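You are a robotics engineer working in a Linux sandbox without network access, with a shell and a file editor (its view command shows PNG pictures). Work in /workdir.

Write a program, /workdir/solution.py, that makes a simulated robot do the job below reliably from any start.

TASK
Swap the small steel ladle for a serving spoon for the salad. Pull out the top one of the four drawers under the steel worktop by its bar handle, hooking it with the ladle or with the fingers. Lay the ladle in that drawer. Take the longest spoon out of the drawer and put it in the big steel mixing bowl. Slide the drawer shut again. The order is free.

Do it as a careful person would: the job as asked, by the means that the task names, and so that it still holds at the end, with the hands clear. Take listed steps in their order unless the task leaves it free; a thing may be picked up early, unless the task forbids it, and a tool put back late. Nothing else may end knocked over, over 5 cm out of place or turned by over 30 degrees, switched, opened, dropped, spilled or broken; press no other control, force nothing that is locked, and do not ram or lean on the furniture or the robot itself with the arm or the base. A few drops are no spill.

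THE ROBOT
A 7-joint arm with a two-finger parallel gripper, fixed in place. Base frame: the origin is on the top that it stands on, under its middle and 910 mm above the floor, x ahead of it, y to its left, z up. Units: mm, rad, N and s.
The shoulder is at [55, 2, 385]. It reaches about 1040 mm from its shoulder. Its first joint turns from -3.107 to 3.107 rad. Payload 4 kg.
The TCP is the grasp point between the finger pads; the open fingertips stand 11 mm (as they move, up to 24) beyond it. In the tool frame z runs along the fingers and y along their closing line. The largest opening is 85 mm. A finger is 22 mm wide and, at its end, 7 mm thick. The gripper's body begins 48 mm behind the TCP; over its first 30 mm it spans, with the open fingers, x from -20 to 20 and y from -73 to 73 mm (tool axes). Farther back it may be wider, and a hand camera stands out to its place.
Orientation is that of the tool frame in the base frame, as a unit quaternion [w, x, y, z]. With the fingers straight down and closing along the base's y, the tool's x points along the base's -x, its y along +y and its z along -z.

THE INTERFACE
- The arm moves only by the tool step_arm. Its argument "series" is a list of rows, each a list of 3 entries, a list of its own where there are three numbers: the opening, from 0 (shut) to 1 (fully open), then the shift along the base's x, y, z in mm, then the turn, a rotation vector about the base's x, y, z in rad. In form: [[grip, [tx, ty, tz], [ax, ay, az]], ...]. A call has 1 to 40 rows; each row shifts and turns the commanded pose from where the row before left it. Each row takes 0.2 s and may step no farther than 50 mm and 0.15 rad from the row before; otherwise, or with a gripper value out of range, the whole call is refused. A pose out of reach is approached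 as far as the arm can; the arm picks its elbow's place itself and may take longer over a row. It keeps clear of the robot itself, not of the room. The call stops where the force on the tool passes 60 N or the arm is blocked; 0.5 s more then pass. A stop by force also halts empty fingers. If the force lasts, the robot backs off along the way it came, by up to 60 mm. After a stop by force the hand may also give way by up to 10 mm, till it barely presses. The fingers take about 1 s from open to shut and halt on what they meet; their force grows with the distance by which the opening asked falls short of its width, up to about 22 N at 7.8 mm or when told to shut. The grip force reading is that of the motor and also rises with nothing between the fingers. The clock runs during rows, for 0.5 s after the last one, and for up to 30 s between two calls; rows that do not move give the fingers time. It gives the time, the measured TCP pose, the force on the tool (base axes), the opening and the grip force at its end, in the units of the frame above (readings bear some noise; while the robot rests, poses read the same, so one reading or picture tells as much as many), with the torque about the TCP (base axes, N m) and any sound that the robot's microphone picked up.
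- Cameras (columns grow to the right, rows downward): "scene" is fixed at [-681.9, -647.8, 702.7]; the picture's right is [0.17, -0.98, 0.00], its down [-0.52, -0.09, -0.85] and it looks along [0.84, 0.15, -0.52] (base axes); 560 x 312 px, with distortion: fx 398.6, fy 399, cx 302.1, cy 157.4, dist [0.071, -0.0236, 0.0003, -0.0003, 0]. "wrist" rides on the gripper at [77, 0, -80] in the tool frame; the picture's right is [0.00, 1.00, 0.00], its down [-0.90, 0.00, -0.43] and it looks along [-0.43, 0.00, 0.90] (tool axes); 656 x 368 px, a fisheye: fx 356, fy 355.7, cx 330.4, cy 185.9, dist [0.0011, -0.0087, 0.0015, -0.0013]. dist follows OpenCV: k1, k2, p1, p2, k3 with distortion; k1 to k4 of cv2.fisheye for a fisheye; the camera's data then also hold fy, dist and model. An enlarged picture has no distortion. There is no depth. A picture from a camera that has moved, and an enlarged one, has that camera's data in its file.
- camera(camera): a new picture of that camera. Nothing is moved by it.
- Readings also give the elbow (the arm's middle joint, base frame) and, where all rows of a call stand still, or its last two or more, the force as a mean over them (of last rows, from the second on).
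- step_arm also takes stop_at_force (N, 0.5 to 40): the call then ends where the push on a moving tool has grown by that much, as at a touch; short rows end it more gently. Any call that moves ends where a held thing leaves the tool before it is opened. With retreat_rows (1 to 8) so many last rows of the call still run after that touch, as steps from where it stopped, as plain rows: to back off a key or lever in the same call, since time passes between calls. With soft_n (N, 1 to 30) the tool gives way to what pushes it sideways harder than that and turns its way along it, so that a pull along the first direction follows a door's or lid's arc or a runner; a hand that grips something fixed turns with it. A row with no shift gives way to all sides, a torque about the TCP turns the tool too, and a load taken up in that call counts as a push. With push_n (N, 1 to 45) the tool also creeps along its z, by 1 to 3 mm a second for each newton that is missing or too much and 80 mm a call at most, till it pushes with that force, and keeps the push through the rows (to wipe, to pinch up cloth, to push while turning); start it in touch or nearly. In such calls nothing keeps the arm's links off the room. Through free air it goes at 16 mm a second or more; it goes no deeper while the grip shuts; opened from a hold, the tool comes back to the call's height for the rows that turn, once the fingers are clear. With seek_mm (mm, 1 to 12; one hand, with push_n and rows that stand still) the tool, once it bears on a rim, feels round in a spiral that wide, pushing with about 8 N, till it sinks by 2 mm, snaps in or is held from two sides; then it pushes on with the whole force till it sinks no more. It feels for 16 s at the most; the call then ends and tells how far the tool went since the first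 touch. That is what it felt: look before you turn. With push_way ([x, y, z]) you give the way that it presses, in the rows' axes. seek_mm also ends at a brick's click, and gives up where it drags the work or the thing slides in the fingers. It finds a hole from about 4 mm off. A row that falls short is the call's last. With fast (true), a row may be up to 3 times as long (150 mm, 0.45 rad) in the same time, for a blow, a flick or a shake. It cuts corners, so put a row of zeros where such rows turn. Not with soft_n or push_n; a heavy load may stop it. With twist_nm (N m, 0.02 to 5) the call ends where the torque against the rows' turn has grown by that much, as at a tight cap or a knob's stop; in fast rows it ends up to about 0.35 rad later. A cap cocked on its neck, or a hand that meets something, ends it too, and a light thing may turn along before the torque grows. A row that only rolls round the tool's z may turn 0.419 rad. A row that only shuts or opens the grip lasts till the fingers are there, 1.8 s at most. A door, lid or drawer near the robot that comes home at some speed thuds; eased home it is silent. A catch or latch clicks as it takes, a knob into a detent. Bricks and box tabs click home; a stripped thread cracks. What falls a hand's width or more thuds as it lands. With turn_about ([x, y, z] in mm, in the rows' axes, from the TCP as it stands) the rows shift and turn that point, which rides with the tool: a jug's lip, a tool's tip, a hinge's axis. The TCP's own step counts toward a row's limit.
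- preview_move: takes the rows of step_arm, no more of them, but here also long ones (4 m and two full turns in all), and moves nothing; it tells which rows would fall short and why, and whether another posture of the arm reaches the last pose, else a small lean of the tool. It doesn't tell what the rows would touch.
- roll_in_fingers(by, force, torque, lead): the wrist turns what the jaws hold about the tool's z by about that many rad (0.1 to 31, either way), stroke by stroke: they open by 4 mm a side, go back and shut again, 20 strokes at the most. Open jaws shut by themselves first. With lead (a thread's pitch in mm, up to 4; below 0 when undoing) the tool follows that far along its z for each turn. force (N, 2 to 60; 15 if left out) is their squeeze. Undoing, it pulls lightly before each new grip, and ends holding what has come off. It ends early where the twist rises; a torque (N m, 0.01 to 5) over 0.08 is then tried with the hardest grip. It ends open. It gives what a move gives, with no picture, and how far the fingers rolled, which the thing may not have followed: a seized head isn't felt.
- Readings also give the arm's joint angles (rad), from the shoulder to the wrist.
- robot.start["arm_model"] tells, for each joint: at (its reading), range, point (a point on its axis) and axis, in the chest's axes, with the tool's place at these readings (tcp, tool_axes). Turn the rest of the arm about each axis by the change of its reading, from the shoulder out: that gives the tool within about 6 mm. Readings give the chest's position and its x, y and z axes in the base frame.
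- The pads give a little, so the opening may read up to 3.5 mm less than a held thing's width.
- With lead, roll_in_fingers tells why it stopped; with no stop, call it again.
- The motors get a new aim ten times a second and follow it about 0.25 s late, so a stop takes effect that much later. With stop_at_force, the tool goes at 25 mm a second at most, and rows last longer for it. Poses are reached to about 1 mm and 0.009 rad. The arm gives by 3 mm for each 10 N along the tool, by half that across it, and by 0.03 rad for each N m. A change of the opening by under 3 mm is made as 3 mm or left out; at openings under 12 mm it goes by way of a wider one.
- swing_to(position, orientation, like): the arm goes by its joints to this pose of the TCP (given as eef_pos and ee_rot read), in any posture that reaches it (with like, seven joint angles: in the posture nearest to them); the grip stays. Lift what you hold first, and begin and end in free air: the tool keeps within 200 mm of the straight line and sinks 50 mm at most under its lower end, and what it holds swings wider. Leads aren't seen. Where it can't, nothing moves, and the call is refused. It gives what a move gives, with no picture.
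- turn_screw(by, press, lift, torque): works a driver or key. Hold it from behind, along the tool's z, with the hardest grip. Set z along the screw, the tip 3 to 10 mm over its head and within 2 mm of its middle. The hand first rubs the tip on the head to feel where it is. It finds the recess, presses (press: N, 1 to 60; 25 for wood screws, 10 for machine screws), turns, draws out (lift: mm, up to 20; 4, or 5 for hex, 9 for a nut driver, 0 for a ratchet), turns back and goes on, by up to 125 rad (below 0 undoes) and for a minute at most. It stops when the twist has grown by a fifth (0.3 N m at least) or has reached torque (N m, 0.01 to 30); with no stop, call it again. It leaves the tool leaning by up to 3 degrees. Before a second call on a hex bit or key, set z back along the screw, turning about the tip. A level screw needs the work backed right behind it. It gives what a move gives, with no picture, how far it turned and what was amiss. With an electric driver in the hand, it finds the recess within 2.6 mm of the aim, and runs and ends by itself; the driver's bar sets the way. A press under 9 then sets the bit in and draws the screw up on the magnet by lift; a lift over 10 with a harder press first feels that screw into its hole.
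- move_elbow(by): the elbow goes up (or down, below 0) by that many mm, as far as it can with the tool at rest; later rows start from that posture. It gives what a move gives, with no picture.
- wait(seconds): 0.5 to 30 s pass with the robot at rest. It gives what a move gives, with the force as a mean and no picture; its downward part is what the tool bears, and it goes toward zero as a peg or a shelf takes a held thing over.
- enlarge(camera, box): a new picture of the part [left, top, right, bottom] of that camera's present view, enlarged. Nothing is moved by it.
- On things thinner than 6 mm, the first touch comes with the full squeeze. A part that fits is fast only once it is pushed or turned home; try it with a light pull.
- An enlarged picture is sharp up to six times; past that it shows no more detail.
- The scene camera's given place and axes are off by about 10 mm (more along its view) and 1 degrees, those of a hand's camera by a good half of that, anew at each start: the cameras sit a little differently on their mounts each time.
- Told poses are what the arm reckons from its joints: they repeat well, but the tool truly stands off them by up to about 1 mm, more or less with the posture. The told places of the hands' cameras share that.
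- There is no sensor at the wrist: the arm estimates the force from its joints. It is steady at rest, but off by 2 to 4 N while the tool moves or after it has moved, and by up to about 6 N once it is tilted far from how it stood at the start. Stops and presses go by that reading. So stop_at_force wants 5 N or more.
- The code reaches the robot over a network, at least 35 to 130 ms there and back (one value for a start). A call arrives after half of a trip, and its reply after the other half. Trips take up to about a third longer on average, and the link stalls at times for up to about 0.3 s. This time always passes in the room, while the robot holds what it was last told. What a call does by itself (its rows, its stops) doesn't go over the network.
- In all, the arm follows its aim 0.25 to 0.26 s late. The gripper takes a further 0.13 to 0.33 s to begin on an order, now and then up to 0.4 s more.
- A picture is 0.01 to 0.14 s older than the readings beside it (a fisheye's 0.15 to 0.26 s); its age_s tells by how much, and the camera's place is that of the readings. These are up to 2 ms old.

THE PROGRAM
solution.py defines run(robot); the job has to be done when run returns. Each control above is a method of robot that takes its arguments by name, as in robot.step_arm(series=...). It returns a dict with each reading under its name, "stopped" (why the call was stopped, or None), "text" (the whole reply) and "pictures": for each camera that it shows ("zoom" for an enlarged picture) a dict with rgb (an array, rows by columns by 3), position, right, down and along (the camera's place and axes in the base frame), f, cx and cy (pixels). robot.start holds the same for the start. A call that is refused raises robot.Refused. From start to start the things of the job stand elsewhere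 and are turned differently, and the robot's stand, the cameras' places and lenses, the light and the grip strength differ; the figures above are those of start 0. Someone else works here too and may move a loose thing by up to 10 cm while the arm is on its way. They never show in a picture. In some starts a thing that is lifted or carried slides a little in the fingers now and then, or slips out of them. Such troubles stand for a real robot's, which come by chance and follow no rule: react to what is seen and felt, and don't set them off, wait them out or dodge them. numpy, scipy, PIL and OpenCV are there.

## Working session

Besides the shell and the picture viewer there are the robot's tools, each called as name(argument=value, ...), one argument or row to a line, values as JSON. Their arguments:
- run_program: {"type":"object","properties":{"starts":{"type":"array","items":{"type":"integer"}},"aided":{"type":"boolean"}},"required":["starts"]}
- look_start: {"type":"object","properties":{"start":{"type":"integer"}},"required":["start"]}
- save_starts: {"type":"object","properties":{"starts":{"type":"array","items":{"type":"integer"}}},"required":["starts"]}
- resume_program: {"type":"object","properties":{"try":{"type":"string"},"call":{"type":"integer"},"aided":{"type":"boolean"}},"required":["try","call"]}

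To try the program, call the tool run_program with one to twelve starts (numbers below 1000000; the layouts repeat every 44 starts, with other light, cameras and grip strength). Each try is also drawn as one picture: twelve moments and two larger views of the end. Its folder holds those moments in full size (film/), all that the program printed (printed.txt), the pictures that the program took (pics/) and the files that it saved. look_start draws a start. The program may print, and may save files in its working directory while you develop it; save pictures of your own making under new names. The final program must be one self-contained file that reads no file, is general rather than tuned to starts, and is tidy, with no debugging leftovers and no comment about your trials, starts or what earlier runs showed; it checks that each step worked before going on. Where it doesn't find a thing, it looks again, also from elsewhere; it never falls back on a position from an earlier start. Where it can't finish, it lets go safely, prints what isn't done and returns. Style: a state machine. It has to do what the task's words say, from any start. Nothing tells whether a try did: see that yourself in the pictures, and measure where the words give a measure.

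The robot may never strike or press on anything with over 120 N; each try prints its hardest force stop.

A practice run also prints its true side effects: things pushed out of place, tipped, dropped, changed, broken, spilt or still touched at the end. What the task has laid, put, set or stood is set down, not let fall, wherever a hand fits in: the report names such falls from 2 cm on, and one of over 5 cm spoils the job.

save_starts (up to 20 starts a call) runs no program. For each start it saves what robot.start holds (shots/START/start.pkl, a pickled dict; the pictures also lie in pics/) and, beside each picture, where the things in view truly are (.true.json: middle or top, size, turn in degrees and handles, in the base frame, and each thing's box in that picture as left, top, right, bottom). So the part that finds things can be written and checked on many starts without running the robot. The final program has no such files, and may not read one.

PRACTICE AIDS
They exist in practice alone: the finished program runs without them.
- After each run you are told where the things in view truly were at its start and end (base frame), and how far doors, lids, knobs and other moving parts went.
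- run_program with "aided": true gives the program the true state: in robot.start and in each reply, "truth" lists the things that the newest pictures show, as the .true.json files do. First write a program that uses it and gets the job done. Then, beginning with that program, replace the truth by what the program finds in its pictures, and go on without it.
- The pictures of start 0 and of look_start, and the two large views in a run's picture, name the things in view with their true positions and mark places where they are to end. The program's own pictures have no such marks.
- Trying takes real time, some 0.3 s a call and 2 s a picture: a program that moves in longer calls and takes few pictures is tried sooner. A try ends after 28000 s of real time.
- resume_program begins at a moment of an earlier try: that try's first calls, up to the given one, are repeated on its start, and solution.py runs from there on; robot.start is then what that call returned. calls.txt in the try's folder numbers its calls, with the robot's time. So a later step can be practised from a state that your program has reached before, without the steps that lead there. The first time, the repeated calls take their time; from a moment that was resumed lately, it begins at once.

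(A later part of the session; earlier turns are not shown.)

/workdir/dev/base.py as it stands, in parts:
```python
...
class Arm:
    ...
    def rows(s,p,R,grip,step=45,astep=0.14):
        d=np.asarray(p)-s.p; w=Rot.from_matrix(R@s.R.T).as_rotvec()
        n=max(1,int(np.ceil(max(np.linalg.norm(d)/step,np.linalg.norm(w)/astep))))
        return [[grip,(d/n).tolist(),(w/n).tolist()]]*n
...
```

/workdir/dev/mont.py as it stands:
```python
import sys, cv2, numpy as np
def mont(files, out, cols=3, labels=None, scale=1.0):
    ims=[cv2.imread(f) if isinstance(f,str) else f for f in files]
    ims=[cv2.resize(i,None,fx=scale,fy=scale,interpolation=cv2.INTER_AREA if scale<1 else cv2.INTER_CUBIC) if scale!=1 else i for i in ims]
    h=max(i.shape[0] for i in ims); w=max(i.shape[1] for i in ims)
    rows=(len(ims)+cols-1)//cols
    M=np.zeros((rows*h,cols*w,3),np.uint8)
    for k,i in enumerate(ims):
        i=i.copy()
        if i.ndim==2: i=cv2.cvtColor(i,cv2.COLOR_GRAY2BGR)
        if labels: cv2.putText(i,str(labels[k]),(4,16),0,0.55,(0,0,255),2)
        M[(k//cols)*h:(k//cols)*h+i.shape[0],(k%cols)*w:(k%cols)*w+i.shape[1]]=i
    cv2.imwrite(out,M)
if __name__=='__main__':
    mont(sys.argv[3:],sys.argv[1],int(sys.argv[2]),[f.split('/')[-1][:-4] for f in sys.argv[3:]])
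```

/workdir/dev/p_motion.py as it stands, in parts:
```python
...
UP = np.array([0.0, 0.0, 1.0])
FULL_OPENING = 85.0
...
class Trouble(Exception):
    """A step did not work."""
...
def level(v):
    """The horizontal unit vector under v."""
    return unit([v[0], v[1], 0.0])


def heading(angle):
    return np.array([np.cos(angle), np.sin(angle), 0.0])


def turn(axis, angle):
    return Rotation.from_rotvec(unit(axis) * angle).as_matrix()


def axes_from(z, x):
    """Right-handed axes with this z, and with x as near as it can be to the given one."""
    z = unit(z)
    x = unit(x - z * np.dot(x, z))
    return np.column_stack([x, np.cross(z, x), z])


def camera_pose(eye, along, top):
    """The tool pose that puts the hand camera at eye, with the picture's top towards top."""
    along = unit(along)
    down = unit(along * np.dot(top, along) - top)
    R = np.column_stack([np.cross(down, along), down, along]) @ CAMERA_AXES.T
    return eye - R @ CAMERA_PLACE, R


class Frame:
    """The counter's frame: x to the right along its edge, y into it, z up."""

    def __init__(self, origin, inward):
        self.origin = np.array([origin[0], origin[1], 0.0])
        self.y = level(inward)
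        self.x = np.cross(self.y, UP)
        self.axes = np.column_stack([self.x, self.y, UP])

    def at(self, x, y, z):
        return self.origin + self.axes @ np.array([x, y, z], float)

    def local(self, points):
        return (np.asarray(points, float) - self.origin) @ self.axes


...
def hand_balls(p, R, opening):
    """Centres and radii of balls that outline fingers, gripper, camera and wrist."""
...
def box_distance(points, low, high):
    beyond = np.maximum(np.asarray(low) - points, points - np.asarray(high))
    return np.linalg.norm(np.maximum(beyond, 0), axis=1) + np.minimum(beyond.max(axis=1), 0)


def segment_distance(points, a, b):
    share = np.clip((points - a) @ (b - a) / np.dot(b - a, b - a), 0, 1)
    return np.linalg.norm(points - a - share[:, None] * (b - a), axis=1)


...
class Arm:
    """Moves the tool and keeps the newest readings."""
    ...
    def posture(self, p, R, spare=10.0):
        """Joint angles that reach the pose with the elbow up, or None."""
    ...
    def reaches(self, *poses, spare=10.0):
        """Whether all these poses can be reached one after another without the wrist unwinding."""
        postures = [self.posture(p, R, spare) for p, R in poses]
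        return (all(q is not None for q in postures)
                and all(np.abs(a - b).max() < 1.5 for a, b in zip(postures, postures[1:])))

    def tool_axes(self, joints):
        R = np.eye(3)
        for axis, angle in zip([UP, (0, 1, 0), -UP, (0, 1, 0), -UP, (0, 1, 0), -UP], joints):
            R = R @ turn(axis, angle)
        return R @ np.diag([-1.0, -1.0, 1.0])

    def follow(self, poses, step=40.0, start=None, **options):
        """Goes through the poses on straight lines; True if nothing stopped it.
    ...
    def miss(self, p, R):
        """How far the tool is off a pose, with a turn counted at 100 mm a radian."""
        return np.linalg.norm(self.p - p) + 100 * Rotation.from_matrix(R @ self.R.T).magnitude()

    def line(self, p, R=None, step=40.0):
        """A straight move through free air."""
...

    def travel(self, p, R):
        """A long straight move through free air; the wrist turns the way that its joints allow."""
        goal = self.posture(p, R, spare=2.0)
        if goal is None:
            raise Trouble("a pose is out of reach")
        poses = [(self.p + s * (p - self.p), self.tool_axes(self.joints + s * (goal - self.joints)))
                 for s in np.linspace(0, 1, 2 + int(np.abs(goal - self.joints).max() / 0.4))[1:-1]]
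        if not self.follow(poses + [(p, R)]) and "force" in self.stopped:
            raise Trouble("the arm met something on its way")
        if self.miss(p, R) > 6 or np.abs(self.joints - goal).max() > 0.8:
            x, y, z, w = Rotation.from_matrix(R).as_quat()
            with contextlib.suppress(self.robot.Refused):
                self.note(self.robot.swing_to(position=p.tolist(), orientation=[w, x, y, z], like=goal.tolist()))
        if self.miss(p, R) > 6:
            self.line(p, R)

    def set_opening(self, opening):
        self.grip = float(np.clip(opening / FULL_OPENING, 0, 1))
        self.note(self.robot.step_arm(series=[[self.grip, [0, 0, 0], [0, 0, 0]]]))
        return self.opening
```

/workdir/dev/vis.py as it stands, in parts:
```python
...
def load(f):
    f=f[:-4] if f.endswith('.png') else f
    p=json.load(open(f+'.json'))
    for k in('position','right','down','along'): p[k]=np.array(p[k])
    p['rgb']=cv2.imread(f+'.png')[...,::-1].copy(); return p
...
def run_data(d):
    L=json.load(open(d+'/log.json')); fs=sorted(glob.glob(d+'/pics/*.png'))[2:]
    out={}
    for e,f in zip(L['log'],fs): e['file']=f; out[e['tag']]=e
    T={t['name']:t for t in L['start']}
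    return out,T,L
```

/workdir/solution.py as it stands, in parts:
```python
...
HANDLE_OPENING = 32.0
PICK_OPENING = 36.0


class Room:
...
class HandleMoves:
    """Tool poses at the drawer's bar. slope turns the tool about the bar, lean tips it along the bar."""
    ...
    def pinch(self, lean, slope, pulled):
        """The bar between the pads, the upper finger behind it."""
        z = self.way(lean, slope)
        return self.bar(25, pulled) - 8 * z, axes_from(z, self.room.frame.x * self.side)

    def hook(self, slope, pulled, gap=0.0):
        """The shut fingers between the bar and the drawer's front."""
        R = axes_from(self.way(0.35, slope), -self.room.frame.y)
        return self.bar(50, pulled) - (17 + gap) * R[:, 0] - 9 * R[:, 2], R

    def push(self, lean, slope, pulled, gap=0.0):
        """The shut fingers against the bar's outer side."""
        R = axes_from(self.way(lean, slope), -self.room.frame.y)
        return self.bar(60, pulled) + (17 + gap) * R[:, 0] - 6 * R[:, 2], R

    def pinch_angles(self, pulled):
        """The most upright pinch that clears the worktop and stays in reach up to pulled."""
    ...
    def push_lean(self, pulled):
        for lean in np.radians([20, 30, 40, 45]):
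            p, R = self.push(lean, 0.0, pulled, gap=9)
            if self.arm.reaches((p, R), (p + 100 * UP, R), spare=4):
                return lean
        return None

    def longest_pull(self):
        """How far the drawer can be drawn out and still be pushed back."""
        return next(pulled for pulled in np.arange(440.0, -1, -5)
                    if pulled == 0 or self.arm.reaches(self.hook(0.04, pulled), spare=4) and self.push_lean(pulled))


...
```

```bash
cd /workdir; python3 dev/mont.py dev/m.png 2 runs/015_start24/pics/068_zoom.png runs/015_start24/pics/072_zoom.png; ls runs/011_start24/pics | tail -12
```

```text
058_wrist.json
058_wrist.png
059_zoom.json
059_zoom.png
061_wrist.json
061_wrist.png
062_zoom.json
062_zoom.png
064_wrist.json
064_wrist.png
065_zoom.json
065_zoom.png
```

View /workdir/dev/m.png

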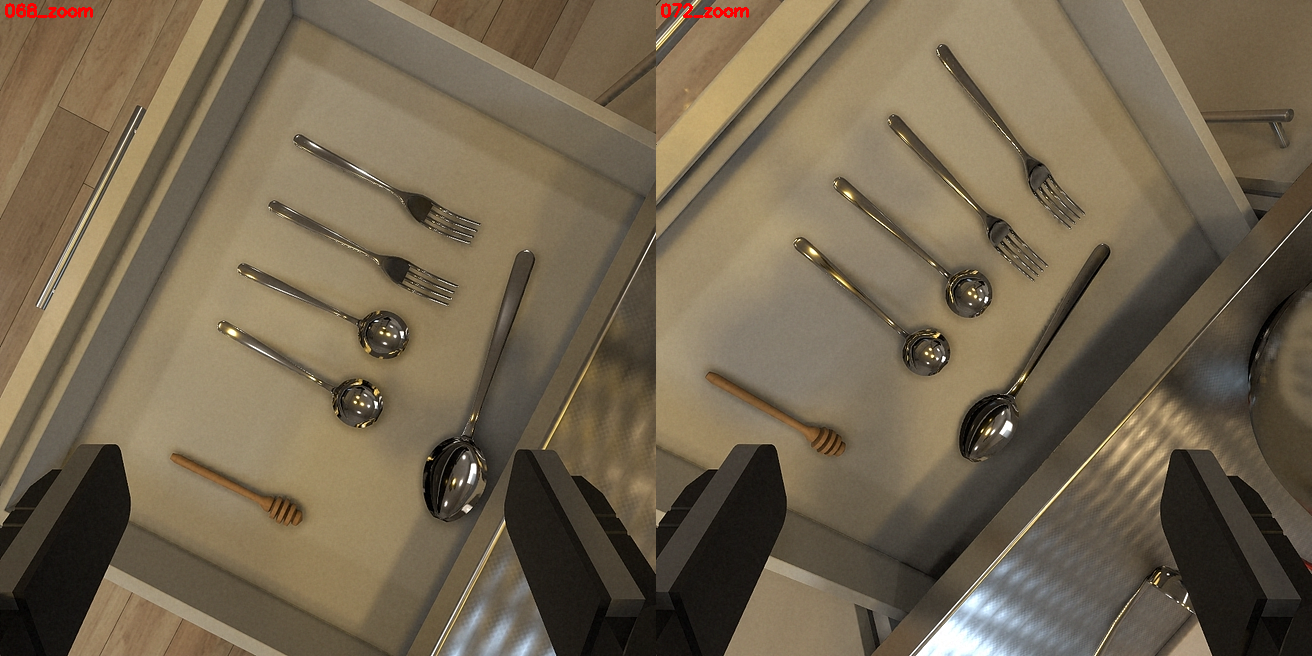

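```bash
cd /workdir; cat dev/t_plan.py; python3 - <<'E'
import pickle,numpy as np,json,glob
for s in range(44):
    T={t['name']:t for t in json.load(open(glob.glob(f'shots/{s}/pics/*scene.true.json')[0]))} if 0 else None
import os
print(os.listdir('shots/0'),os.listdir('shots/0/pics'))
print(open('shots/0/pics/'+[f for f in os.listdir('shots/0/pics') if 'true' in f][0]).read()[:600])
E
```

```text
exec(open('dev/p_motion.py').read()); exec(open('dev/p_plan.py').read())
import pickle, json, time
class Rb: pass
for i in range(44):
    r=Rb(); r.start=pickle.load(open(f'shots/{i}/start.pkl','rb')); arm=Arm(r)
    T={}
    for c in('scene','wrist'):
        for t in json.load(open(f'shots/{i}/pics/000_{c}.true.json'))['things']: T[t['name']]=t
    d=T['top drawer']; room=Room(); room.frame=Frame(d['handles'][0],-np.array(d['axis'])); room.edge=18; room.handle_height=-113
    room.bowl=np.array(T['steel mixing bowl']['centre'])*[1,1,0]
    t0=time.time()
    H=HandleMoves(arm,room); ang=H.pinch_angles(120); P=H.longest_pull(); F=room.frame
    l=T['sauce ladle']; u=heading(np.radians(l['yaw'])); g=np.array(l['centre'])+u*15; g[2]=12
    p,R=plan_grasp(arm,room,g,u,0)
    print(i,np.degrees(ang).round(),P,round(np.degrees(H.push_lean(P))),round(room.clearance(*H.push(H.push_lean(P),.4,0),0)),'| pitch %d roll %d'%(np.degrees(np.arcsin(R[:,2]@u)),np.degrees(np.arcsin(R[2,1]))),np.round(R.T@(g-p)),np.round(arm.posture(p,R),1),round(time.time()-t0,1))
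['start.pkl', 'pics'] ['000_wrist.true.json', '000_scene.png', '000_wrist.json', '000_scene.json', '000_scene.true.json', '000_wrist.png']
{"time_s": 0.0, "things": [{"name": "top drawer", "centre": [549.0, -370.0, -131.0], "handles": [[376.0, -543.0, -113.0]], "moves": "slides", "axis": [-0.71, -0.71, 0.0], "now": 0.0, "shut_open": [0.0, 475.0], "box": [215, 212, 416, 375]}, {"name": "sauce ladle", "centre": [613.0, -463.0, 30.0], "size": [201.0, 56.0, 59.0], "yaw": 138.0, "tilt": 0, "foot_top_z": [0.0, 59.0], "handles": [[641.0, -490.0, 19.0]], "box": [335, 386, 360, 397]}, {"name": "steel mixing bowl", "centre": [254.0, -158.0, 63.0], "size": [260.0, 256.0, 125.0], "yaw": 144.0, "tilt": 0, "foot_top_z": [0.0, 125.0], "box": [4
```

```bash
cd /workdir; cat > /tmp/a.py <<'E'
import sys; sys.path.insert(0,'dev')
from vis import *; from mont import mont
ims=[]
for r in('015_start4','015_start24'):
    D,T,L=run_data('runs/'+r)
    for tag in('ladlefarz','ladlez'):
        ims.append(cv2.imread(D[tag]['file']))
mont(ims,'dev/m.png',2,scale=.8)
E
python3 /tmp/a.py
```

```text
(no output)
```

View /workdir/dev/m.png

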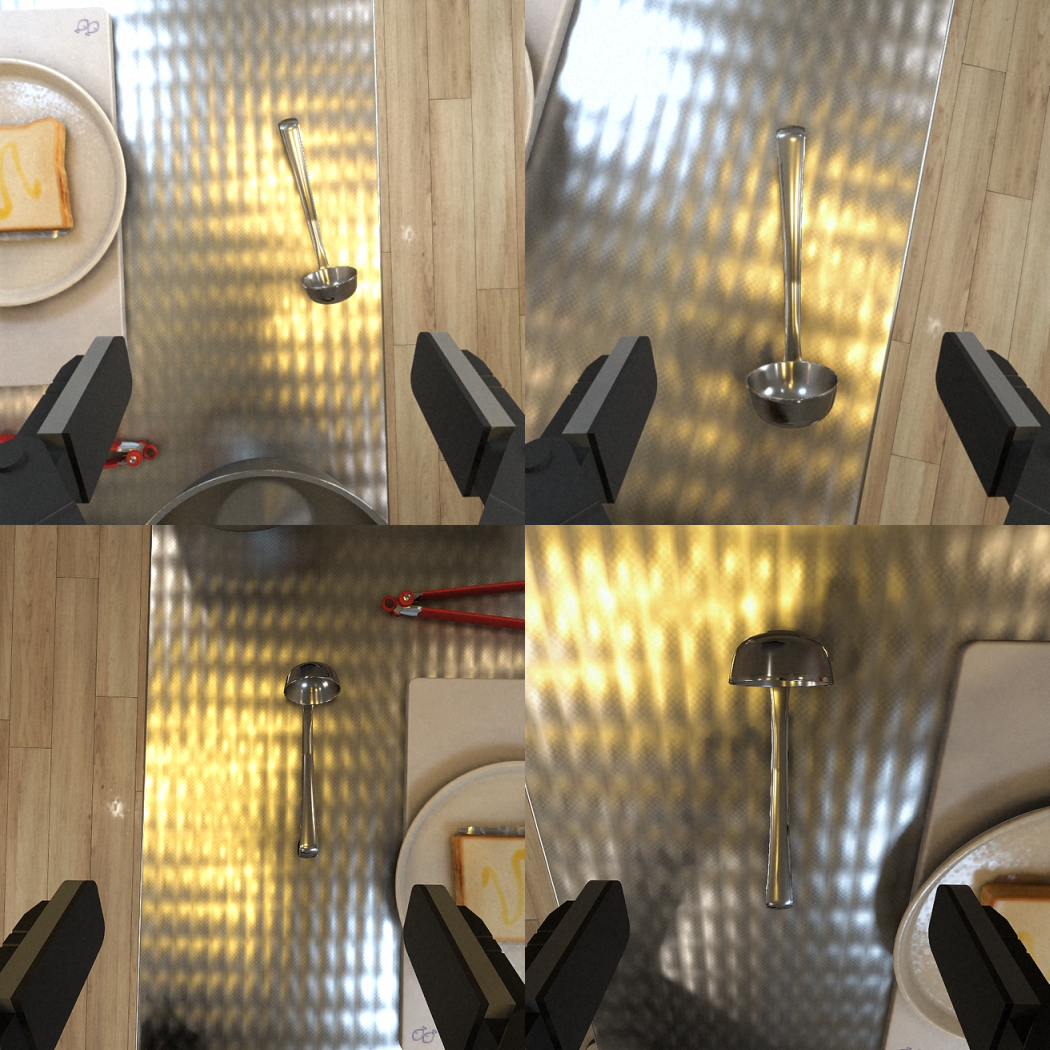

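```bash
cd /workdir; cp dev/p_plan.py dev/p_plan_old.py; cat > dev/p_plan.py <<'E'


# ---------------------------------------------------------------- the things and the room

class Shape:
    """A utensil as it lies on a flat top. Rows: u (towards the head), half width, lower z, upper z."""

    def __init__(self, name, rows, grips):
        self.name, self.rows, self.grips = name, np.array(rows, float), grips
        u = np.linspace(self.rows[0, 0], self.rows[-1, 0], 28)
        half, low, high = (self.section(u, column) for column in (1, 2, 3))
        self.points = np.concatenate([np.column_stack([u, v, z]) for v, z in
                                      ((-half, (low + high) / 2), (half, (low + high) / 2), (0 * u, low), (0 * u, high))])

    def section(self, u, column):
        return np.interp(u, self.rows[:, 0], self.rows[:, column])

    def spine(self, u):
        return np.array([u, 0.0, (self.section(u, 2) + self.section(u, 3)) / 2])


LADLE = Shape("ladle", [(-100, 9, 0, 30), (-92, 9.5, 25, 30), (58, 5, 5, 9), (62, 28, 0, 59), (85, 26, 4, 55),
                        (101, 12, 18, 42)], grips=(15, -10, -35))
SPOON = Shape("spoon", [(-134, 7, 0, 4), (-110, 8, 3, 7), (0, 5.5, 10, 14), (45, 4, 12, 16), (60, 17, 6, 18),
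                        (90, 28, 0, 20), (120, 20, 6, 21), (134, 5, 16, 21)], grips=(5, -15, -35, -60, -90))


class Utensil:
    """A shape at a place: origin lies under its middle, and axes are its u, its width and its up."""

    def __init__(self, shape, origin, axes):
        self.shape, self.origin, self.axes = shape, np.asarray(origin, float), axes

    @classmethod
    def lying(cls, shape, origin, way):
        return cls(shape, origin, axes_from(UP, way))

    def at(self, local):
        return self.origin + np.asarray(local) @ self.axes.T

    def in_tool(self, p, R):
        return Utensil(self.shape, R.T @ (self.origin - p), R.T @ self.axes)

    def carried(self, p, R):
        """Where a utensil given in tool axes is while the tool is at this pose."""
        return Utensil(self.shape, p + R @ self.origin, R @ self.axes)

    def tool_pose(self, goal):
        """The tool pose that brings a utensil given in tool axes to goal."""
        R = goal.axes @ self.axes.T
        return goal.origin - R @ self.origin, R


BOWL_RADIUS, BOWL_HEIGHT = 129.0, 125.0
BOWL_PROFILE = np.array([(0, 4), (55, 4), (80, 20), (100, 45), (114, 80), (123, 122), (130, 124)], float)
HANDLE_OPENING = 32.0
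PICK_OPENING = 36.0


class Room:
    """What is known of the furniture and the things, and how clear of it all the hand is."""

    def __init__(self):
        self.frame = None           # its origin lies over the middle of the shut drawer's handle
        self.handle_height = None
        self.edge = None            # y of the worktop's edge
        self.floor = -150.0         # z of the drawer's floor
        self.pulled = 0.0
        self.bowl = None
        self.spoon_in_bowl = None   # the two ends of the spoon once it leans in the bowl

    def boxes(self):
        """Worktop, cabinet, the drawer's front, inner front and sides, and what stands at the back of the top."""
        out = self.pulled
        return [((-2000, self.edge, -40), (2000, 900, 0)),
                ((-2000, 40, -900), (-254, 900, -40)),
                ((254, 40, -900), (2000, 900, -40)),
                ((-290, 40 - out, -190), (290, 59 - out, -43)),
                ((-290, 40, -900), (290, 900, -160)),
                ((-270, 40 - out, -190), (270, 74 - out, -73)),
                ((-270, 40 - out, -190), (-254, 40, -73)),
                ((254, 40 - out, -190), (270, 40, -73)),
                ((-2000, 400, 0), (2000, 900, 320))]

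    def gaps(self, points, resting):
        """The distance of each point from the room; resting points may touch what things lie on."""
        local = self.frame.local(points)
        gaps = [box_distance(local, low, high) for low, high in self.boxes()]
        gaps[0] = np.where(resting & (local[:, 1] > self.edge) & (local[:, 2] > -10), np.inf, gaps[0])
        gaps.append(np.where(resting | (local[:, 1] < 40 - self.pulled), np.inf, local[:, 2] - self.floor))
        if self.bowl is not None:
            section = np.column_stack([np.hypot(*(points - self.bowl)[:, :2].T), points[:, 2]])
            gaps += [segment_distance(section, a, b) for a, b in zip(BOWL_PROFILE, BOWL_PROFILE[1:])]
        if self.spoon_in_bowl is not None:
            gaps.append(segment_distance(points, *self.spoon_in_bowl) - 15)
        return np.min(gaps, axis=0)

    def clearance(self, p, R, opening, held=None):
        """The gap between the room and the hand with what it holds."""
        centres, radii = hand_balls(p, R, opening)
        gap = (self.gaps(centres, radii < 5.5) - radii).min()
        if held is not None:
            gap = min(gap, self.gaps(held.carried(p, R).at(held.shape.points), np.array(True)).min())
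        return float(gap)

    def headroom(self, p, R, opening, held=None):
        """The height of the hand and what it holds over the worktop, where other things may stand."""
        centres, radii = hand_balls(p, R, opening)
        points = centres - radii[:, None] * UP
        if held is not None:
            points = np.vstack([points, held.carried(p, R).at(held.shape.points)])
        local = self.frame.local(points)
        return local[local[:, 1] > self.edge, 2].min(initial=np.inf)


# ---------------------------------------------------------------- planning

E
sed -n '/^class HandleMoves/,/^def plan_grasp/p' dev/p_plan_old.py | sed '$d' >> dev/p_plan.py
cat >> dev/p_plan.py <<'E'
def plan_grasp(arm, room, thing, usable):
    """The most upright grasp across a handle, fingertips just over the top that it lies on, that usable accepts."""
    way, across, options = thing.axes[:, 0], thing.axes[:, 1], []
    for pitch, roll, camera_side in itertools.product(np.arange(-44, 45, 4), np.arange(-36, 37, 4), (1, -1)):
        R = axes_from(turn(way, np.radians(roll)) @ turn(across, np.radians(pitch)) @ -UP, way * camera_side)
        cost = abs(pitch) + 1.6 * abs(roll) + (thing.shape is SPOON and camera_side == 1) * 40
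        options += [(cost + 0.4 * abs(u - thing.shape.grips[0]) - 4 * np.dot(R[:, 0], level(thing.origin)), u, R)
                    for u in thing.shape.grips]
    for _, u, R in sorted(options, key=lambda option: option[0]):
        p = thing.at(thing.shape.spine(u)) - 12 * R[:, 2]
        if arm.posture(p, R) is None:
            continue
        lowest = min((c[:, 2] - r).min() for c, r in (hand_balls(p, R, w) for w in (PICK_OPENING, 8)))
        p = p + R[:, 2] * (thing.origin[2] + 2 - lowest) / R[2, 2]
        if (arm.reaches((p - 120 * R[:, 2], R), (p, R), (p + 100 * UP, R))
                and all(room.clearance(p - back * R[:, 2], R, PICK_OPENING) > 8 for back in (0, 40, 80, 120))
                and usable(p, R)):
            return p, R
    raise Trouble(f"no grasp of the {thing.shape.name} is in reach")


def plan_lift(arm, room, held, p, R, height):
    """Tool poses that raise a held thing from where it lay, drawing it from under the worktop or the bowl first."""
    frame, start = room.frame, min(room.clearance(p, R, 12, held), 8) - 1
    for out, aside, tip in sorted(itertools.product(np.arange(0, 221, 10), (0, -30, 30, -70, 70), (0, 0.25, -0.25)),
                                  key=lambda option: option[0] + 2 * abs(option[1]) + 200 * abs(option[2])):
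        free = p + (35 + 100 * abs(tip)) * UP - out * frame.y + aside * frame.x
        turned = turn(frame.x, tip) @ R
        poses = [(p + 35 * UP, R), (free, turned), (free + (height - free[2]) * UP, turned)]
        if all(room.clearance(*pose, 12, held) > 10 for pose in poses[1:]) and arm.reaches((p, R), *poses):
            if all(room.clearance(*pose, 12, held) > start for pose in between([(p, R)] + poses[:2], 15)) and all(
                    room.clearance(*pose, 12, held) > 10 for pose in between(poses[1:], 15)):
                return poses
    return None


def plan_lean(arm, room, held):
    """The tool pose that leans the spoon in the bowl, its head on the bottom and its handle just over the rim."""
    options = []
    for angle in np.radians(np.arange(0, 360, 10)):
        out = heading(angle)
        axes = axes_from(UP * np.cos(LEAN) - out * np.sin(LEAN), -out)
        goal = Utensil(SPOON, room.bowl + out * LEAN_PLACE[0] + UP * LEAN_PLACE[1], axes)
        p, R = held.tool_pose(goal)
        end = room.frame.local(goal.at(SPOON.spine(-134)))
        if (end[1] < 370 and arm.reaches((p + 170 * UP, R), (p, R), (p - 110 * R[:, 2], R), spare=4)
                and all(room.clearance(p - back * R[:, 2], R, 30) > 10 for back in (0, 50, 110))):
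            joints = arm.posture(p, R, spare=4)
            cost = (abs(joints[4]) + 0.3 * abs(joints[6] - arm.joints[6]) + max(0.8 - joints[3], 0)
                    + max(room.edge + 100 - end[1], 0) / 60 + max(0.6 - joints[5], 0) * 3)
            options.append((cost, angle, p, R))
    if not options:
        raise Trouble("the bowl is out of reach")
    return min(options, key=lambda option: option[:2])[2:]


def plan_lay(arm, room, held, floor_map):
    """The tool pose that lays a held thing on the roomiest part of the drawer's floor."""
    frame, options = room.frame, []
    fingers = held.axes.T @ (np.array([[x, y, 10] for x in (-11, 11) for y in (-25, 25)]) - held.origin).T
    footprint = np.vstack([held.shape.points[:56], fingers.T])[:, :2]
    xs, ys = np.meshgrid(np.arange(-230, 231, 10), np.arange(90 - room.pulled, room.edge - 20, 10))
    places = np.column_stack([xs.ravel(), ys.ravel()])
    for angle in np.radians(np.arange(0, 360, 15)):
        room_left = floor_map.gap(places[:, None] + footprint @ turn(UP, angle)[:2, :2].T).min(axis=1)
        options += [(gap, angle, place) for gap, place in zip(room_left, places) if gap > 4]
    for _, angle, place in sorted(options, key=lambda option: -option[0])[:1500]:
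        p, R = held.tool_pose(Utensil.lying(held.shape, frame.at(*place, room.floor), frame.axes @ heading(angle)))
        over = (p + (130 - p[2]) * UP, R)
        if (arm.reaches(over, (p, R), (p - 120 * R[:, 2], R))
                and all(room.clearance(*pose, PICK_OPENING, held) > 10 for pose in between([(p, R), over], 25))
                and all(room.clearance(p - back * R[:, 2], R, PICK_OPENING) > 10 for back in (60, 120))):
            return p, R
    raise Trouble("there is no free place in the drawer")


def plan_view(arm, room, target, distance, held=None, tilts=(0, 12, 25, 38, 50)):
    """A tool pose from which the hand camera looks at target from as nearly above as it can."""
    out = level(target - arm.shoulder)
    for tilt, spin in itertools.product(np.radians(tilts), np.radians([0, 45, -45, 90, -90, 135, -135])):
        for sign in (1, -1):
            along = out * np.sin(sign * tilt) - UP * np.cos(tilt)
            p, R = camera_pose(target - distance * along, along, turn(UP, spin) @ out)
            if arm.reaches((p, R)) and (room.edge is None or room.clearance(p, R, FULL_OPENING, held) > 20):
                return p, R
    raise Trouble("no viewpoint is in reach")


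def plan_route(arm, room, p, R, held=None):
    """Poses to travel through to a pose: straight where that is clear, else up, over and down."""
    for height in (-np.inf, 60, 130, 200, 270, 340, 410):
        start, goal = (np.array([*point[:2], max(point[2], height)]) for point in (arm.p, p))
        joints = arm.posture(start, arm.R, spare=0.0) if start[2] > arm.p[2] else arm.joints
        if joints is None or arm.posture(goal, R, spare=2.0) is None:
            continue
        across = [(start, arm.R)] + arm.sweep(start, joints, goal, R, 0.15)
        ends = [(arm.p, arm.R), (p, R)]
        clear = min(min(room.clearance(*pose, arm.opening, held) for pose in ends) - 3, 25)
        high = min(min(room.headroom(*pose, arm.opening, held) for pose in ends) - 3, 90)
        if all(room.clearance(*pose, arm.opening, held) > clear and room.headroom(*pose, arm.opening, held) > high
               for pose in between(ends[:1] + across + ends[1:], 25)):
            return [(start, arm.R), (goal, R), (p, R)]
    raise Trouble("no way there is clear")
E
python3 - <<'E'
import re
s=open('/workdir/dev/p_plan.py').read()
s=s.replace("PICK_OPENING = 36.0\n","PICK_OPENING = 36.0\nLEAN, LEAN_PLACE = np.radians(33), (62.0, 72.0)     # slope, and radius and height of its origin, of a spoon in the bowl\n")
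open('/workdir/dev/p_plan.py','w').write(s)
s=open('/workdir/dev/p_motion.py').read()
s=s.replace('''class Frame:''','''def between(poses, step):
    """Poses about step mm apart on the straight moves from each of the poses to the next."""
    for (p0, R0), (p, R) in zip(poses, poses[1:]):
        spin = Rotation.from_matrix(R @ R0.T).as_rotvec()
        count = int(max(np.linalg.norm(p - p0), 150 * np.linalg.norm(spin)) / step) + 1
        for share in np.arange(1, count + 1) / count:
            yield p0 + share * (p - p0), Rotation.from_rotvec(share * spin).as_matrix() @ R0


class Frame:''')
old=s[s.index('    def travel(self'):s.index('        if self.miss(p, R) > 6 or np.abs')]
new='''    def sweep(self, start, joints, p, R, angle_step):
        """Poses on the straight line to a pose, with the wrist turning the way that its joints allow."""
        change = self.posture(p, R, spare=2.0) - joints
        shares = np.linspace(0, 1, 2 + int(np.abs(change).max() / angle_step))[1:-1]
        return [(start + s * (p - start), self.tool_axes(joints + s * change)) for s in shares] + [(p, R)]

    def travel(self, p, R, step=40.0):
        """A long straight move through free air."""
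        goal = self.posture(p, R, spare=2.0)
        if goal is None:
            raise Trouble("a pose is out of reach")
        if not self.follow(self.sweep(self.p, self.joints, p, R, 0.4), step) and "force" in self.stopped:
            raise Trouble("the arm met something on its way")
'''
s=s.replace(old,new)
open('/workdir/dev/p_motion.py','w').write(s)
E
cat > dev/aid1.py <<'E'
import json
class FloorMap:
    def __init__(s,room,truth):
        s.x0,s.y0=-260,-460; g=np.zeros((250,260),np.uint8); F=room.frame
        cv2.rectangle(g,(3,int((74-room.pulled-s.y0)/2)),(257,int((18-s.y0)/2)),1,-1)
        for t in truth:
            if 'size' in t and 'centre' in t and t['centre'][2]<-100 and t['name']!='serving spoon':
                a=heading(np.radians(t['yaw'])); b=np.cross(UP,a); c=np.array(t['centre'])
                P=F.local([c+a*i*t['size'][0]/2+b*j*t['size'][1]/2 for i,j in((1,1),(1,-1),(-1,-1),(-1,1))])[:,:2]
                cv2.fillPoly(g,[np.round((P-[s.x0,s.y0])/2).astype(np.int32)],0)
        s.d=cv2.distanceTransform(g,cv2.DIST_L2,5)*2
    def gap(s,P):
        i=np.clip(np.round((P-[s.x0,s.y0])/2).astype(int),0,[259,249]); return s.d[i[...,1],i[...,0]]
def run(robot):
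    arm=Arm(robot); log=[]
    T={t['name']:t for t in robot.start['truth']}
    d=T['top drawer']; room=Room(); F=room.frame=Frame(np.array(d['handles'][0])-np.array(d['axis'])*d['now'],-np.array(d['axis'])); room.edge=18; room.handle_height=-113
    room.bowl=np.array(T['steel mixing bowl']['centre'])*[1,1,0]
    def shot(tag,box=None):
        o=robot.enlarge(camera='wrist',box=box) if box else robot.camera(camera='wrist')
        log.append(dict(tag=tag+('z' if box else ''),truth=o['truth'],p=arm.p.tolist(),R=arm.R.tolist(),opening=arm.opening,q=arm.joints.tolist()))
        json.dump(dict(start=robot.start['truth'],log=log,room=dict(pulled=room.pulled)),open('log.json','w'))
        T.update({t['name']:t for t in o['truth']}); room.bowl=np.array(T['steel mixing bowl']['centre'])*[1,1,0]
    MID=[146,0,514,368]
    def both(tag): shot(tag); shot(tag,MID)
    def go(p,R,held=None):
        for q,S in plan_route(arm,room,p,R,held):
            if arm.miss(q,S)>3: arm.travel(q,S)
    def lying(name,shape,z):
        t=T[name]; return Utensil.lying(shape,[*t['centre'][:2],z],heading(np.radians(t['yaw'])))
    def inhand(name,held):
        t=T[name]; e=held.carried(arm.p,arm.R); c=e.at([0,0,held.shape.rows[:,3].max()/2])
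        print('  inhand',name[:5],arm.opening,np.round(e.axes.T@(np.array(t['centre'])-c)),'tilt',t['tilt'],round(np.degrees(np.arccos(e.axes[2,2]))))
    H=HandleMoves(arm,room); ang=H.pinch_angles(120); p,R=H.pinch(*ang,0)
    go(p-100*R[:,2],R); arm.set_opening(32)
    arm.line(p-25*R[:,2],R); arm.follow([(p,R)],step=4,stop_at_force=12)
    arm.set_opening(0)
    a=H.pinch(*ang,50); arm.follow([a],step=3); arm.follow([H.pinch(*ang,120)],step=12,start=a)
    now=room.pulled=-F.y@(arm.p-p)
    arm.set_opening(32); arm.line(arm.p-60*arm.R[:,2]); arm.line(arm.p+UP*40); arm.set_opening(0)
    p,R=H.hook(.3,now,4); arm.travel(p-80*R[:,2],R); arm.line(p-30*R[:,2],R); arm.follow([(p,R)],step=5,stop_at_force=10)
    P=H.longest_pull(); arm.follow([H.hook(.3,now+15),H.hook(.04,now+120),H.hook(.04,P)],step=14)
    room.pulled=P
    arm.line(arm.p+F.y*2); arm.line(arm.p-110*arm.R[:,2]); arm.line(arm.p+UP*100+F.y*40); arm.set_opening(85)
    go(*plan_view(arm,room,F.at(0,(68-P+18)/2,-150),500)); both('drawer')
    fm=FloorMap(room,T.values())
    def pick(name,shape,z,height):
        th=lying(name,shape,z)
        p,R=plan_grasp(arm,room,th,lambda p,R: plan_lift(arm,room,th.in_tool(p,R),p,R,height))
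        held=th.in_tool(p,R); print(name,np.round(F.local(th.origin)),'tool in thing',np.round(held.axes.T@-held.origin),np.round(held.axes[2],2))
        go(p-120*R[:,2],R); both('pre_'+shape.name); arm.set_opening(36); arm.line(p-25*R[:,2],R); arm.follow([(p,R)],step=5,stop_at_force=8); st=arm.stopped
        arm.set_opening(0); print('  grip',st,arm.opening,arm.force); both('grip_'+shape.name)
        L=plan_lift(arm,room,held,p,R,height); arm.follow(L[:1],step=8); arm.follow(L[1:],step=25); both('up_'+shape.name); inhand(name,held)
        return held
    held=pick('serving spoon',SPOON,-150,170)
    p,R=plan_lean(arm,room,held); go(p+170*UP,R,held); both('overbowl'); inhand('serving spoon',held)
    arm.line(p+30*UP,R,step=25); arm.follow([(p,R)],step=5,stop_at_force=8); print('  down',arm.stopped); both('inbowl'); inhand('serving spoon',held)
    arm.set_opening(30); shot('released'); inhand('serving spoon',held); arm.line(p-110*R[:,2],R,step=20); both('after_spoon')
    t=T['serving spoon']; print('  rest',np.round(np.array(t['centre'])-room.bowl),t['tilt'],t['yaw'],room.bowl)
    e=held.carried(p,R); room.spoon_in_bowl=(e.at(SPOON.spine(-134)),e.at(SPOON.spine(134))); arm.line(arm.p+UP*60)
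    arm.set_opening(85); go(*plan_view(arm,room,room.bowl+UP*125,380)); both('bowl')
    held=pick('sauce ladle',LADLE,0,110)
    p,R=plan_lay(arm,room,held,fm); go(p+(130-p[2])*UP,R,held); both('overdrawer'); inhand('sauce ladle',held)
    arm.line(p+30*UP,R,step=25); arm.follow([(p,R)],step=5,stop_at_force=8); print('  down',arm.stopped); shot('laid'); inhand('sauce ladle',held)
    arm.set_opening(36); arm.line(p-120*R[:,2],R,step=25); arm.set_opening(85); both('after_ladle'); inhand('sauce ladle',held.carried(p,R).in_tool(arm.p,arm.R))
    go(*plan_view(arm,room,F.at(0,(68-P+18)/2,-150),500)); both('drawer2')
    lean=H.push_lean(P); p,R=H.push(lean,0,P,9); arm.set_opening(0)
    go(p+UP*80,R); arm.line(p+UP*40,R); arm.follow([(p,R)],step=8,stop_at_force=10)
    a=H.push(lean,.4,25); arm.follow([H.push(lean,0,P-15),H.push(lean,.4,140),a],step=14)
    arm.follow([H.push(lean,.4,-25)],step=4,stop_at_force=25,start=a); print('shut',bool(arm.stopped),np.round(F.axes.T@(arm.p-H.push(lean,.4,0)[0])))
    arm.line(arm.p-F.y*50)
E
cat dev/p_motion.py dev/p_plan.py dev/aid1.py dev/spy.py > solution.py; python3 -c "import solution"
```

```text
(no output)
```

run_program(
  starts=[4],
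  aided=true,
)

```text
start 4: the program ran to its end; ended at 136 s after 89 calls; force stops 0; side effects: none; picture: runs/016_start4/film.png
truly, at the start (base frame, mm): top drawer middle [585.0, -405.0, -131.0], slid to 0.0 (shut 0.0, open 475.0); sauce ladle middle [639.0, -664.0, 30.0], turned 148.0 degrees; steel mixing bowl middle [431.0, -375.0, 63.0], turned -45.0 degrees
truly, at the end (base frame, mm): top drawer middle [585.0, -405.0, -131.0], slid to 0.0 (shut 0.0, open 475.0); sauce ladle middle [613.0, -506.0, -126.0], turned 133.0 degrees; serving spoon middle [403.0, -326.0, 83.0], turned -62.0 degrees; steel mixing bowl middle [431.0, -375.0, 63.0], turned -45.0 degrees; second drawer middle [585.0, -405.0, -275.0], slid to 0.0 (shut 0.0, open 475.0); soup spoon middle [564.0, -309.0, -140.0], turned 47.0 degrees; fork middle [526.0, -258.0, -139.0], turned 45.0 degrees; soup spoon middle [615.0, -349.0, -140.0], turned 43.0 degrees; fork middle [475.0, -218.0, -139.0], turned 43.0 degrees; honey dipper middle [707.0, -439.0, -138.0], turned 47.0 degrees; third drawer middle [585.0, -405.0, -418.0], slid to 0.0 (shut 0.0, open 475.0)
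truly, parts that move: top drawer slides from 0 (shut) to 475 (open) mm: 0 at the start, 0 to 337.9 on the way, 0 at the end; second drawer slides from 0 (shut) to 475 (open) mm: 0 at the start, 0 to 0 on the way, 0 at the end; third drawer slides from 0 (shut) to 475 (open) mm: 0 at the start, 0 to 0 on the way, 0 at the end; toaster oven temperature dial turns from 0 (shut) to 270 (open) degrees: 0 at the start, 0 to 0 on the way, 0 at the end; toaster oven timer dial turns from 0 (shut) to 270 (open) degrees: 0 at the start, 0 to 0 on the way, 0 at the end; toaster oven door turns from 0 (shut) to 88 (open) degrees: -0 at the start, -0 to -0 on the way, -0 at the end
serving spoon [  46.  -45. -150.] tool in thing [ 4.  2. 27.] [ 0.07 -0.14 -0.99]
  grip None 10.4 [ 0.4 -0.3  2.7]
  inhand servi 10.4 [0. 1. 1.] tilt 15 14
  inhand servi 10.4 [-2. -0.  0.] tilt 38 33
  down None
  inhand servi 10.4 [-1.  0. -0.] tilt 38 33
  inhand servi 30.0 [-1.  0.  2.] tilt 38 33
  rest [-28.  49.  83.] 38 -62.0 [ 431. -375.    0.]
sauce ladle [221. 100.   0.] tool in thing [24. -0. 27.] [-0.53 -0.   -0.85]
  grip None 12.4 [-1.8 -3.7  4. ]
  inhand sauce 12.4 [-0. -2. -0.] tilt 1 0
  inhand sauce 12.4 [ 0. -1. -1.] tilt 0 0
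  down None
  inhand sauce 12.0 [-0. -2. -0.] tilt 0 0
  inhand sauce 85.2 [-1. -3.  0.] tilt 0 0
shut True [ 0. -3.  0.]
```

```bash
cd /workdir; cat > /tmp/a.py <<'E'
import sys; sys.path.insert(0,'dev')
from vis import *; from mont import mont
D,T,L=run_data('runs/'+sys.argv[1])
tags=sys.argv[3:]
mont([cv2.imread(D[t]['file']) for t in tags],'dev/m.png',int(sys.argv[2]),labels=tags,scale=.66)
E
cp /tmp/a.py dev/show.py; python3 dev/show.py 016_start4 3 pre_spoonz grip_spoonz up_spoonz overbowlz inbowlz after_spoonz bowlz pre_ladlez up_ladlez overdrawerz after_ladlez drawer2z
```

```text
(no output)
```

View /workdir/dev/m.png

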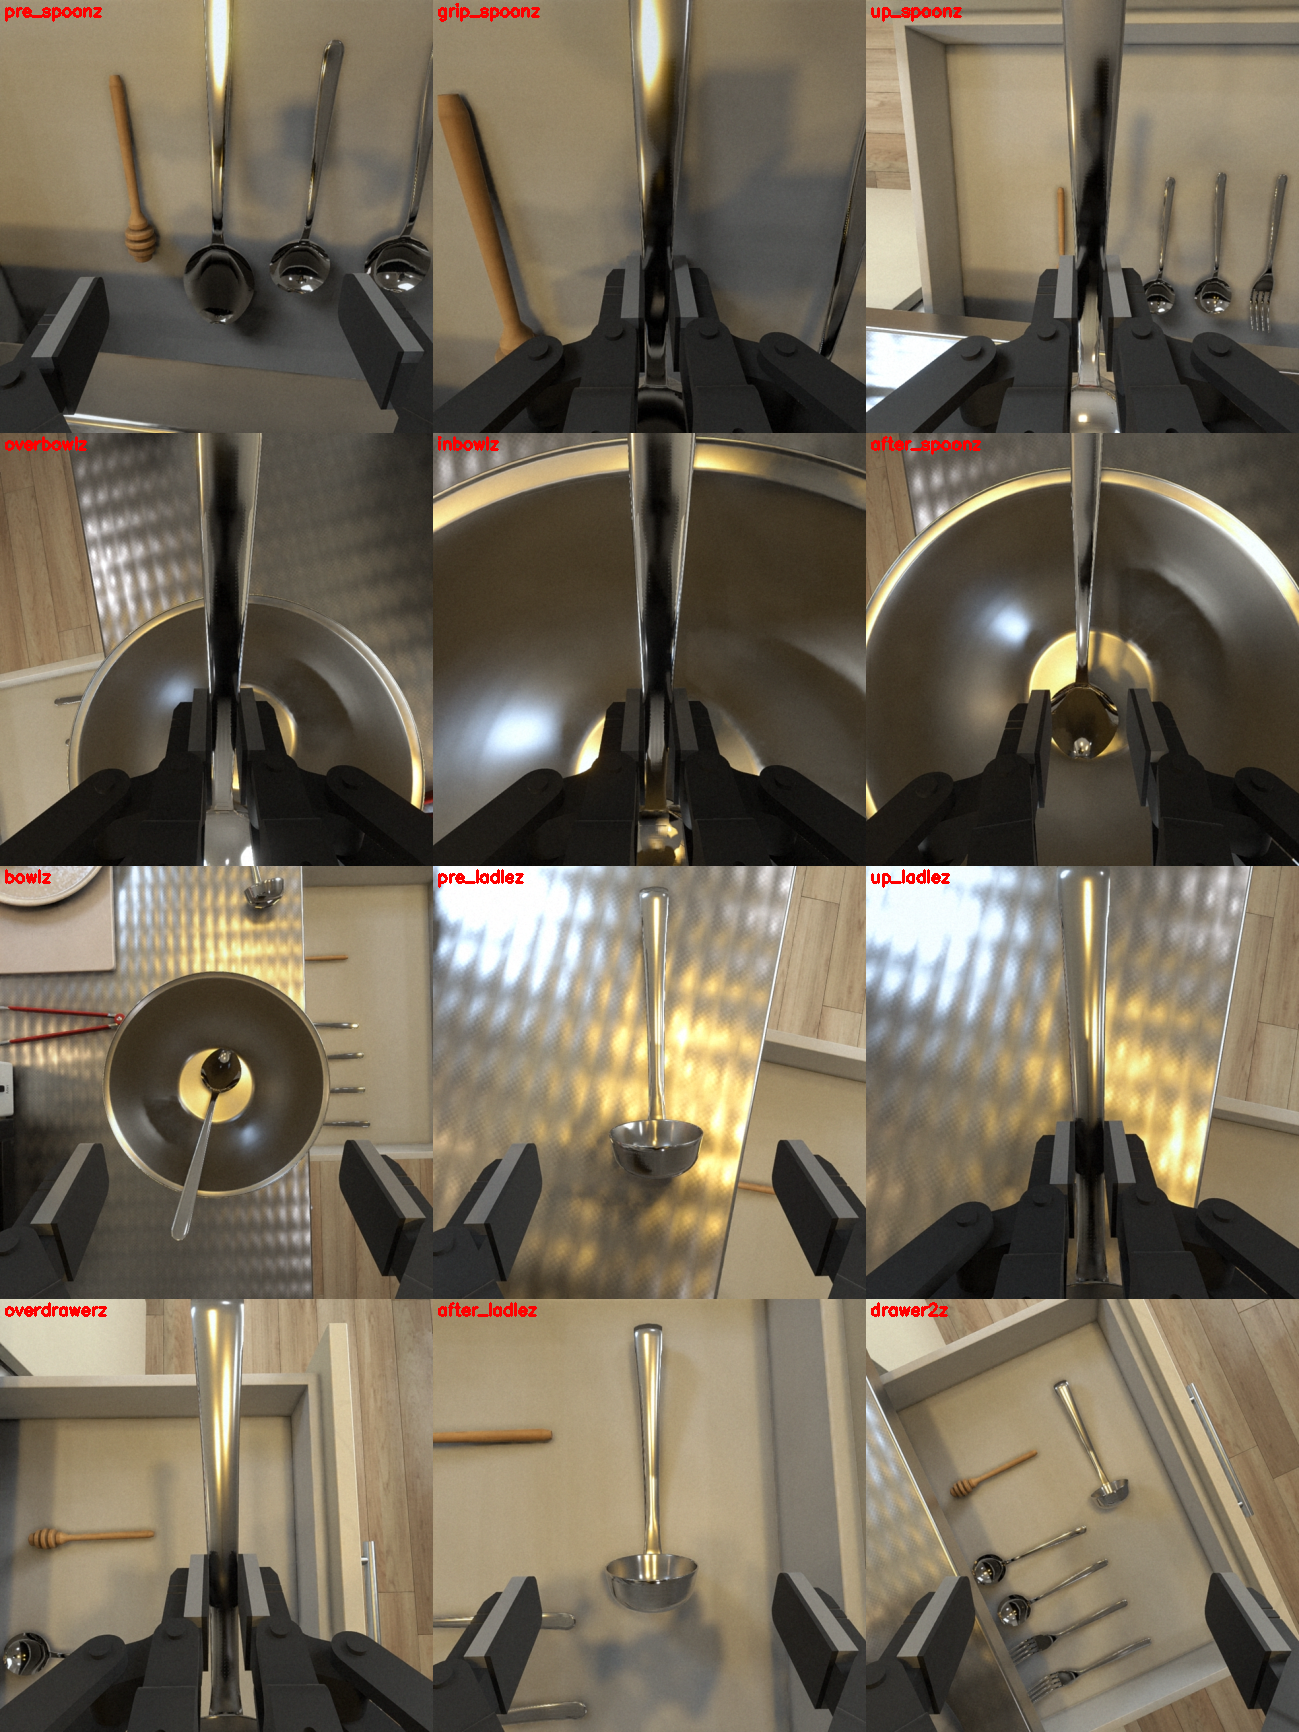

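View /workdir/runs/016_start4/film.png

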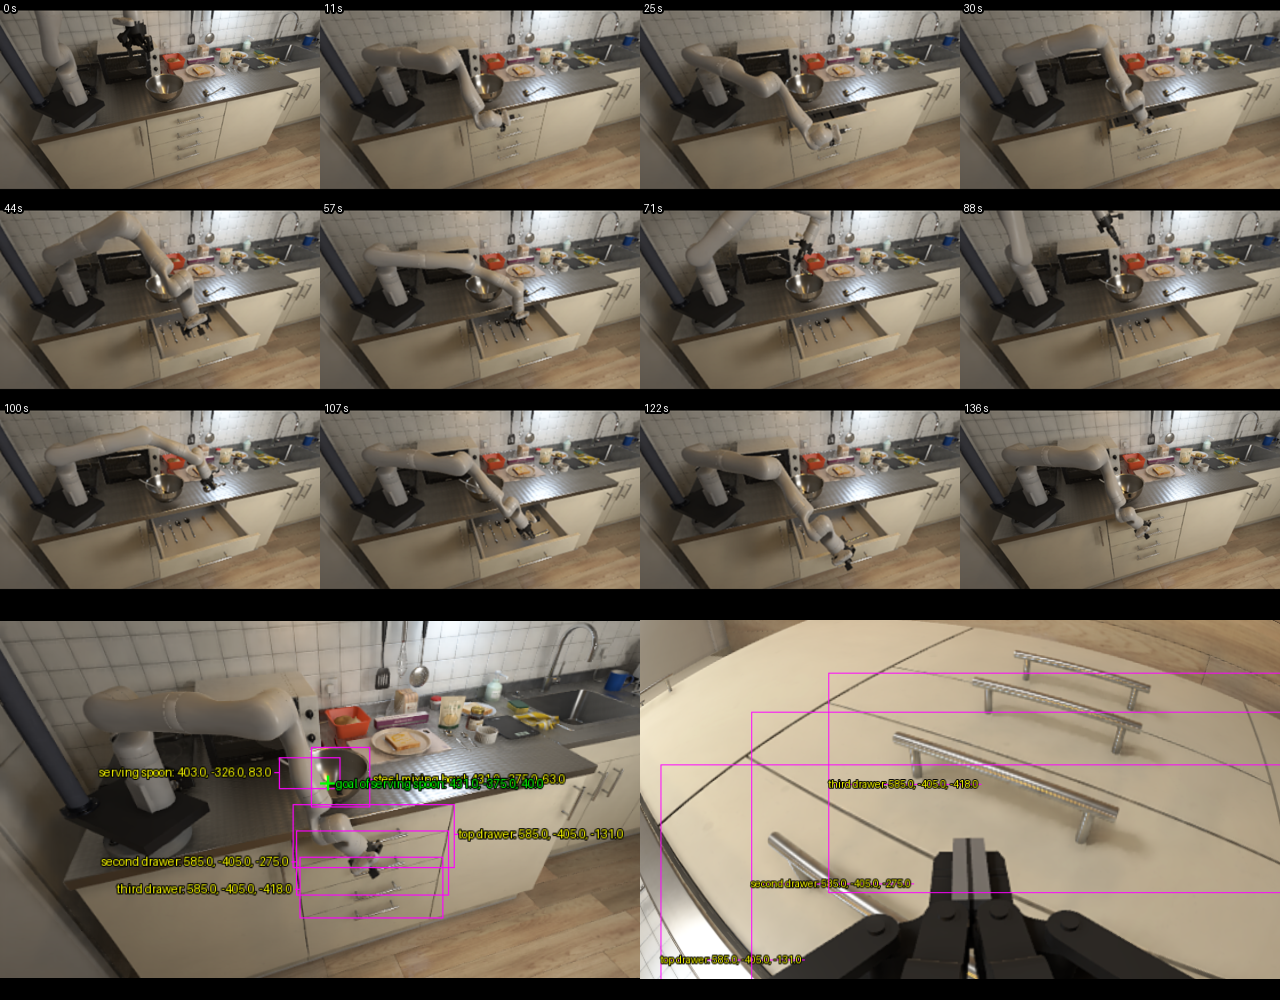

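```bash
cd /workdir; cat > /tmp/b.py <<'E'
import sys; sys.path.insert(0,'dev')
from vis import *; from mont import mont
ims=[];lab=[]
for r in('015_start4','015_start24'):
    D,T,L=run_data('runs/'+r)
    for tag in('survey0','survey1','survey2','frontB','frontA','nearA'):
        ims.append(cv2.imread(D[tag]['file'])); lab.append(tag)
mont(ims,'dev/m.png',3,labels=lab,scale=.75)
E
python3 /tmp/b.py
```

```text
(no output)
```

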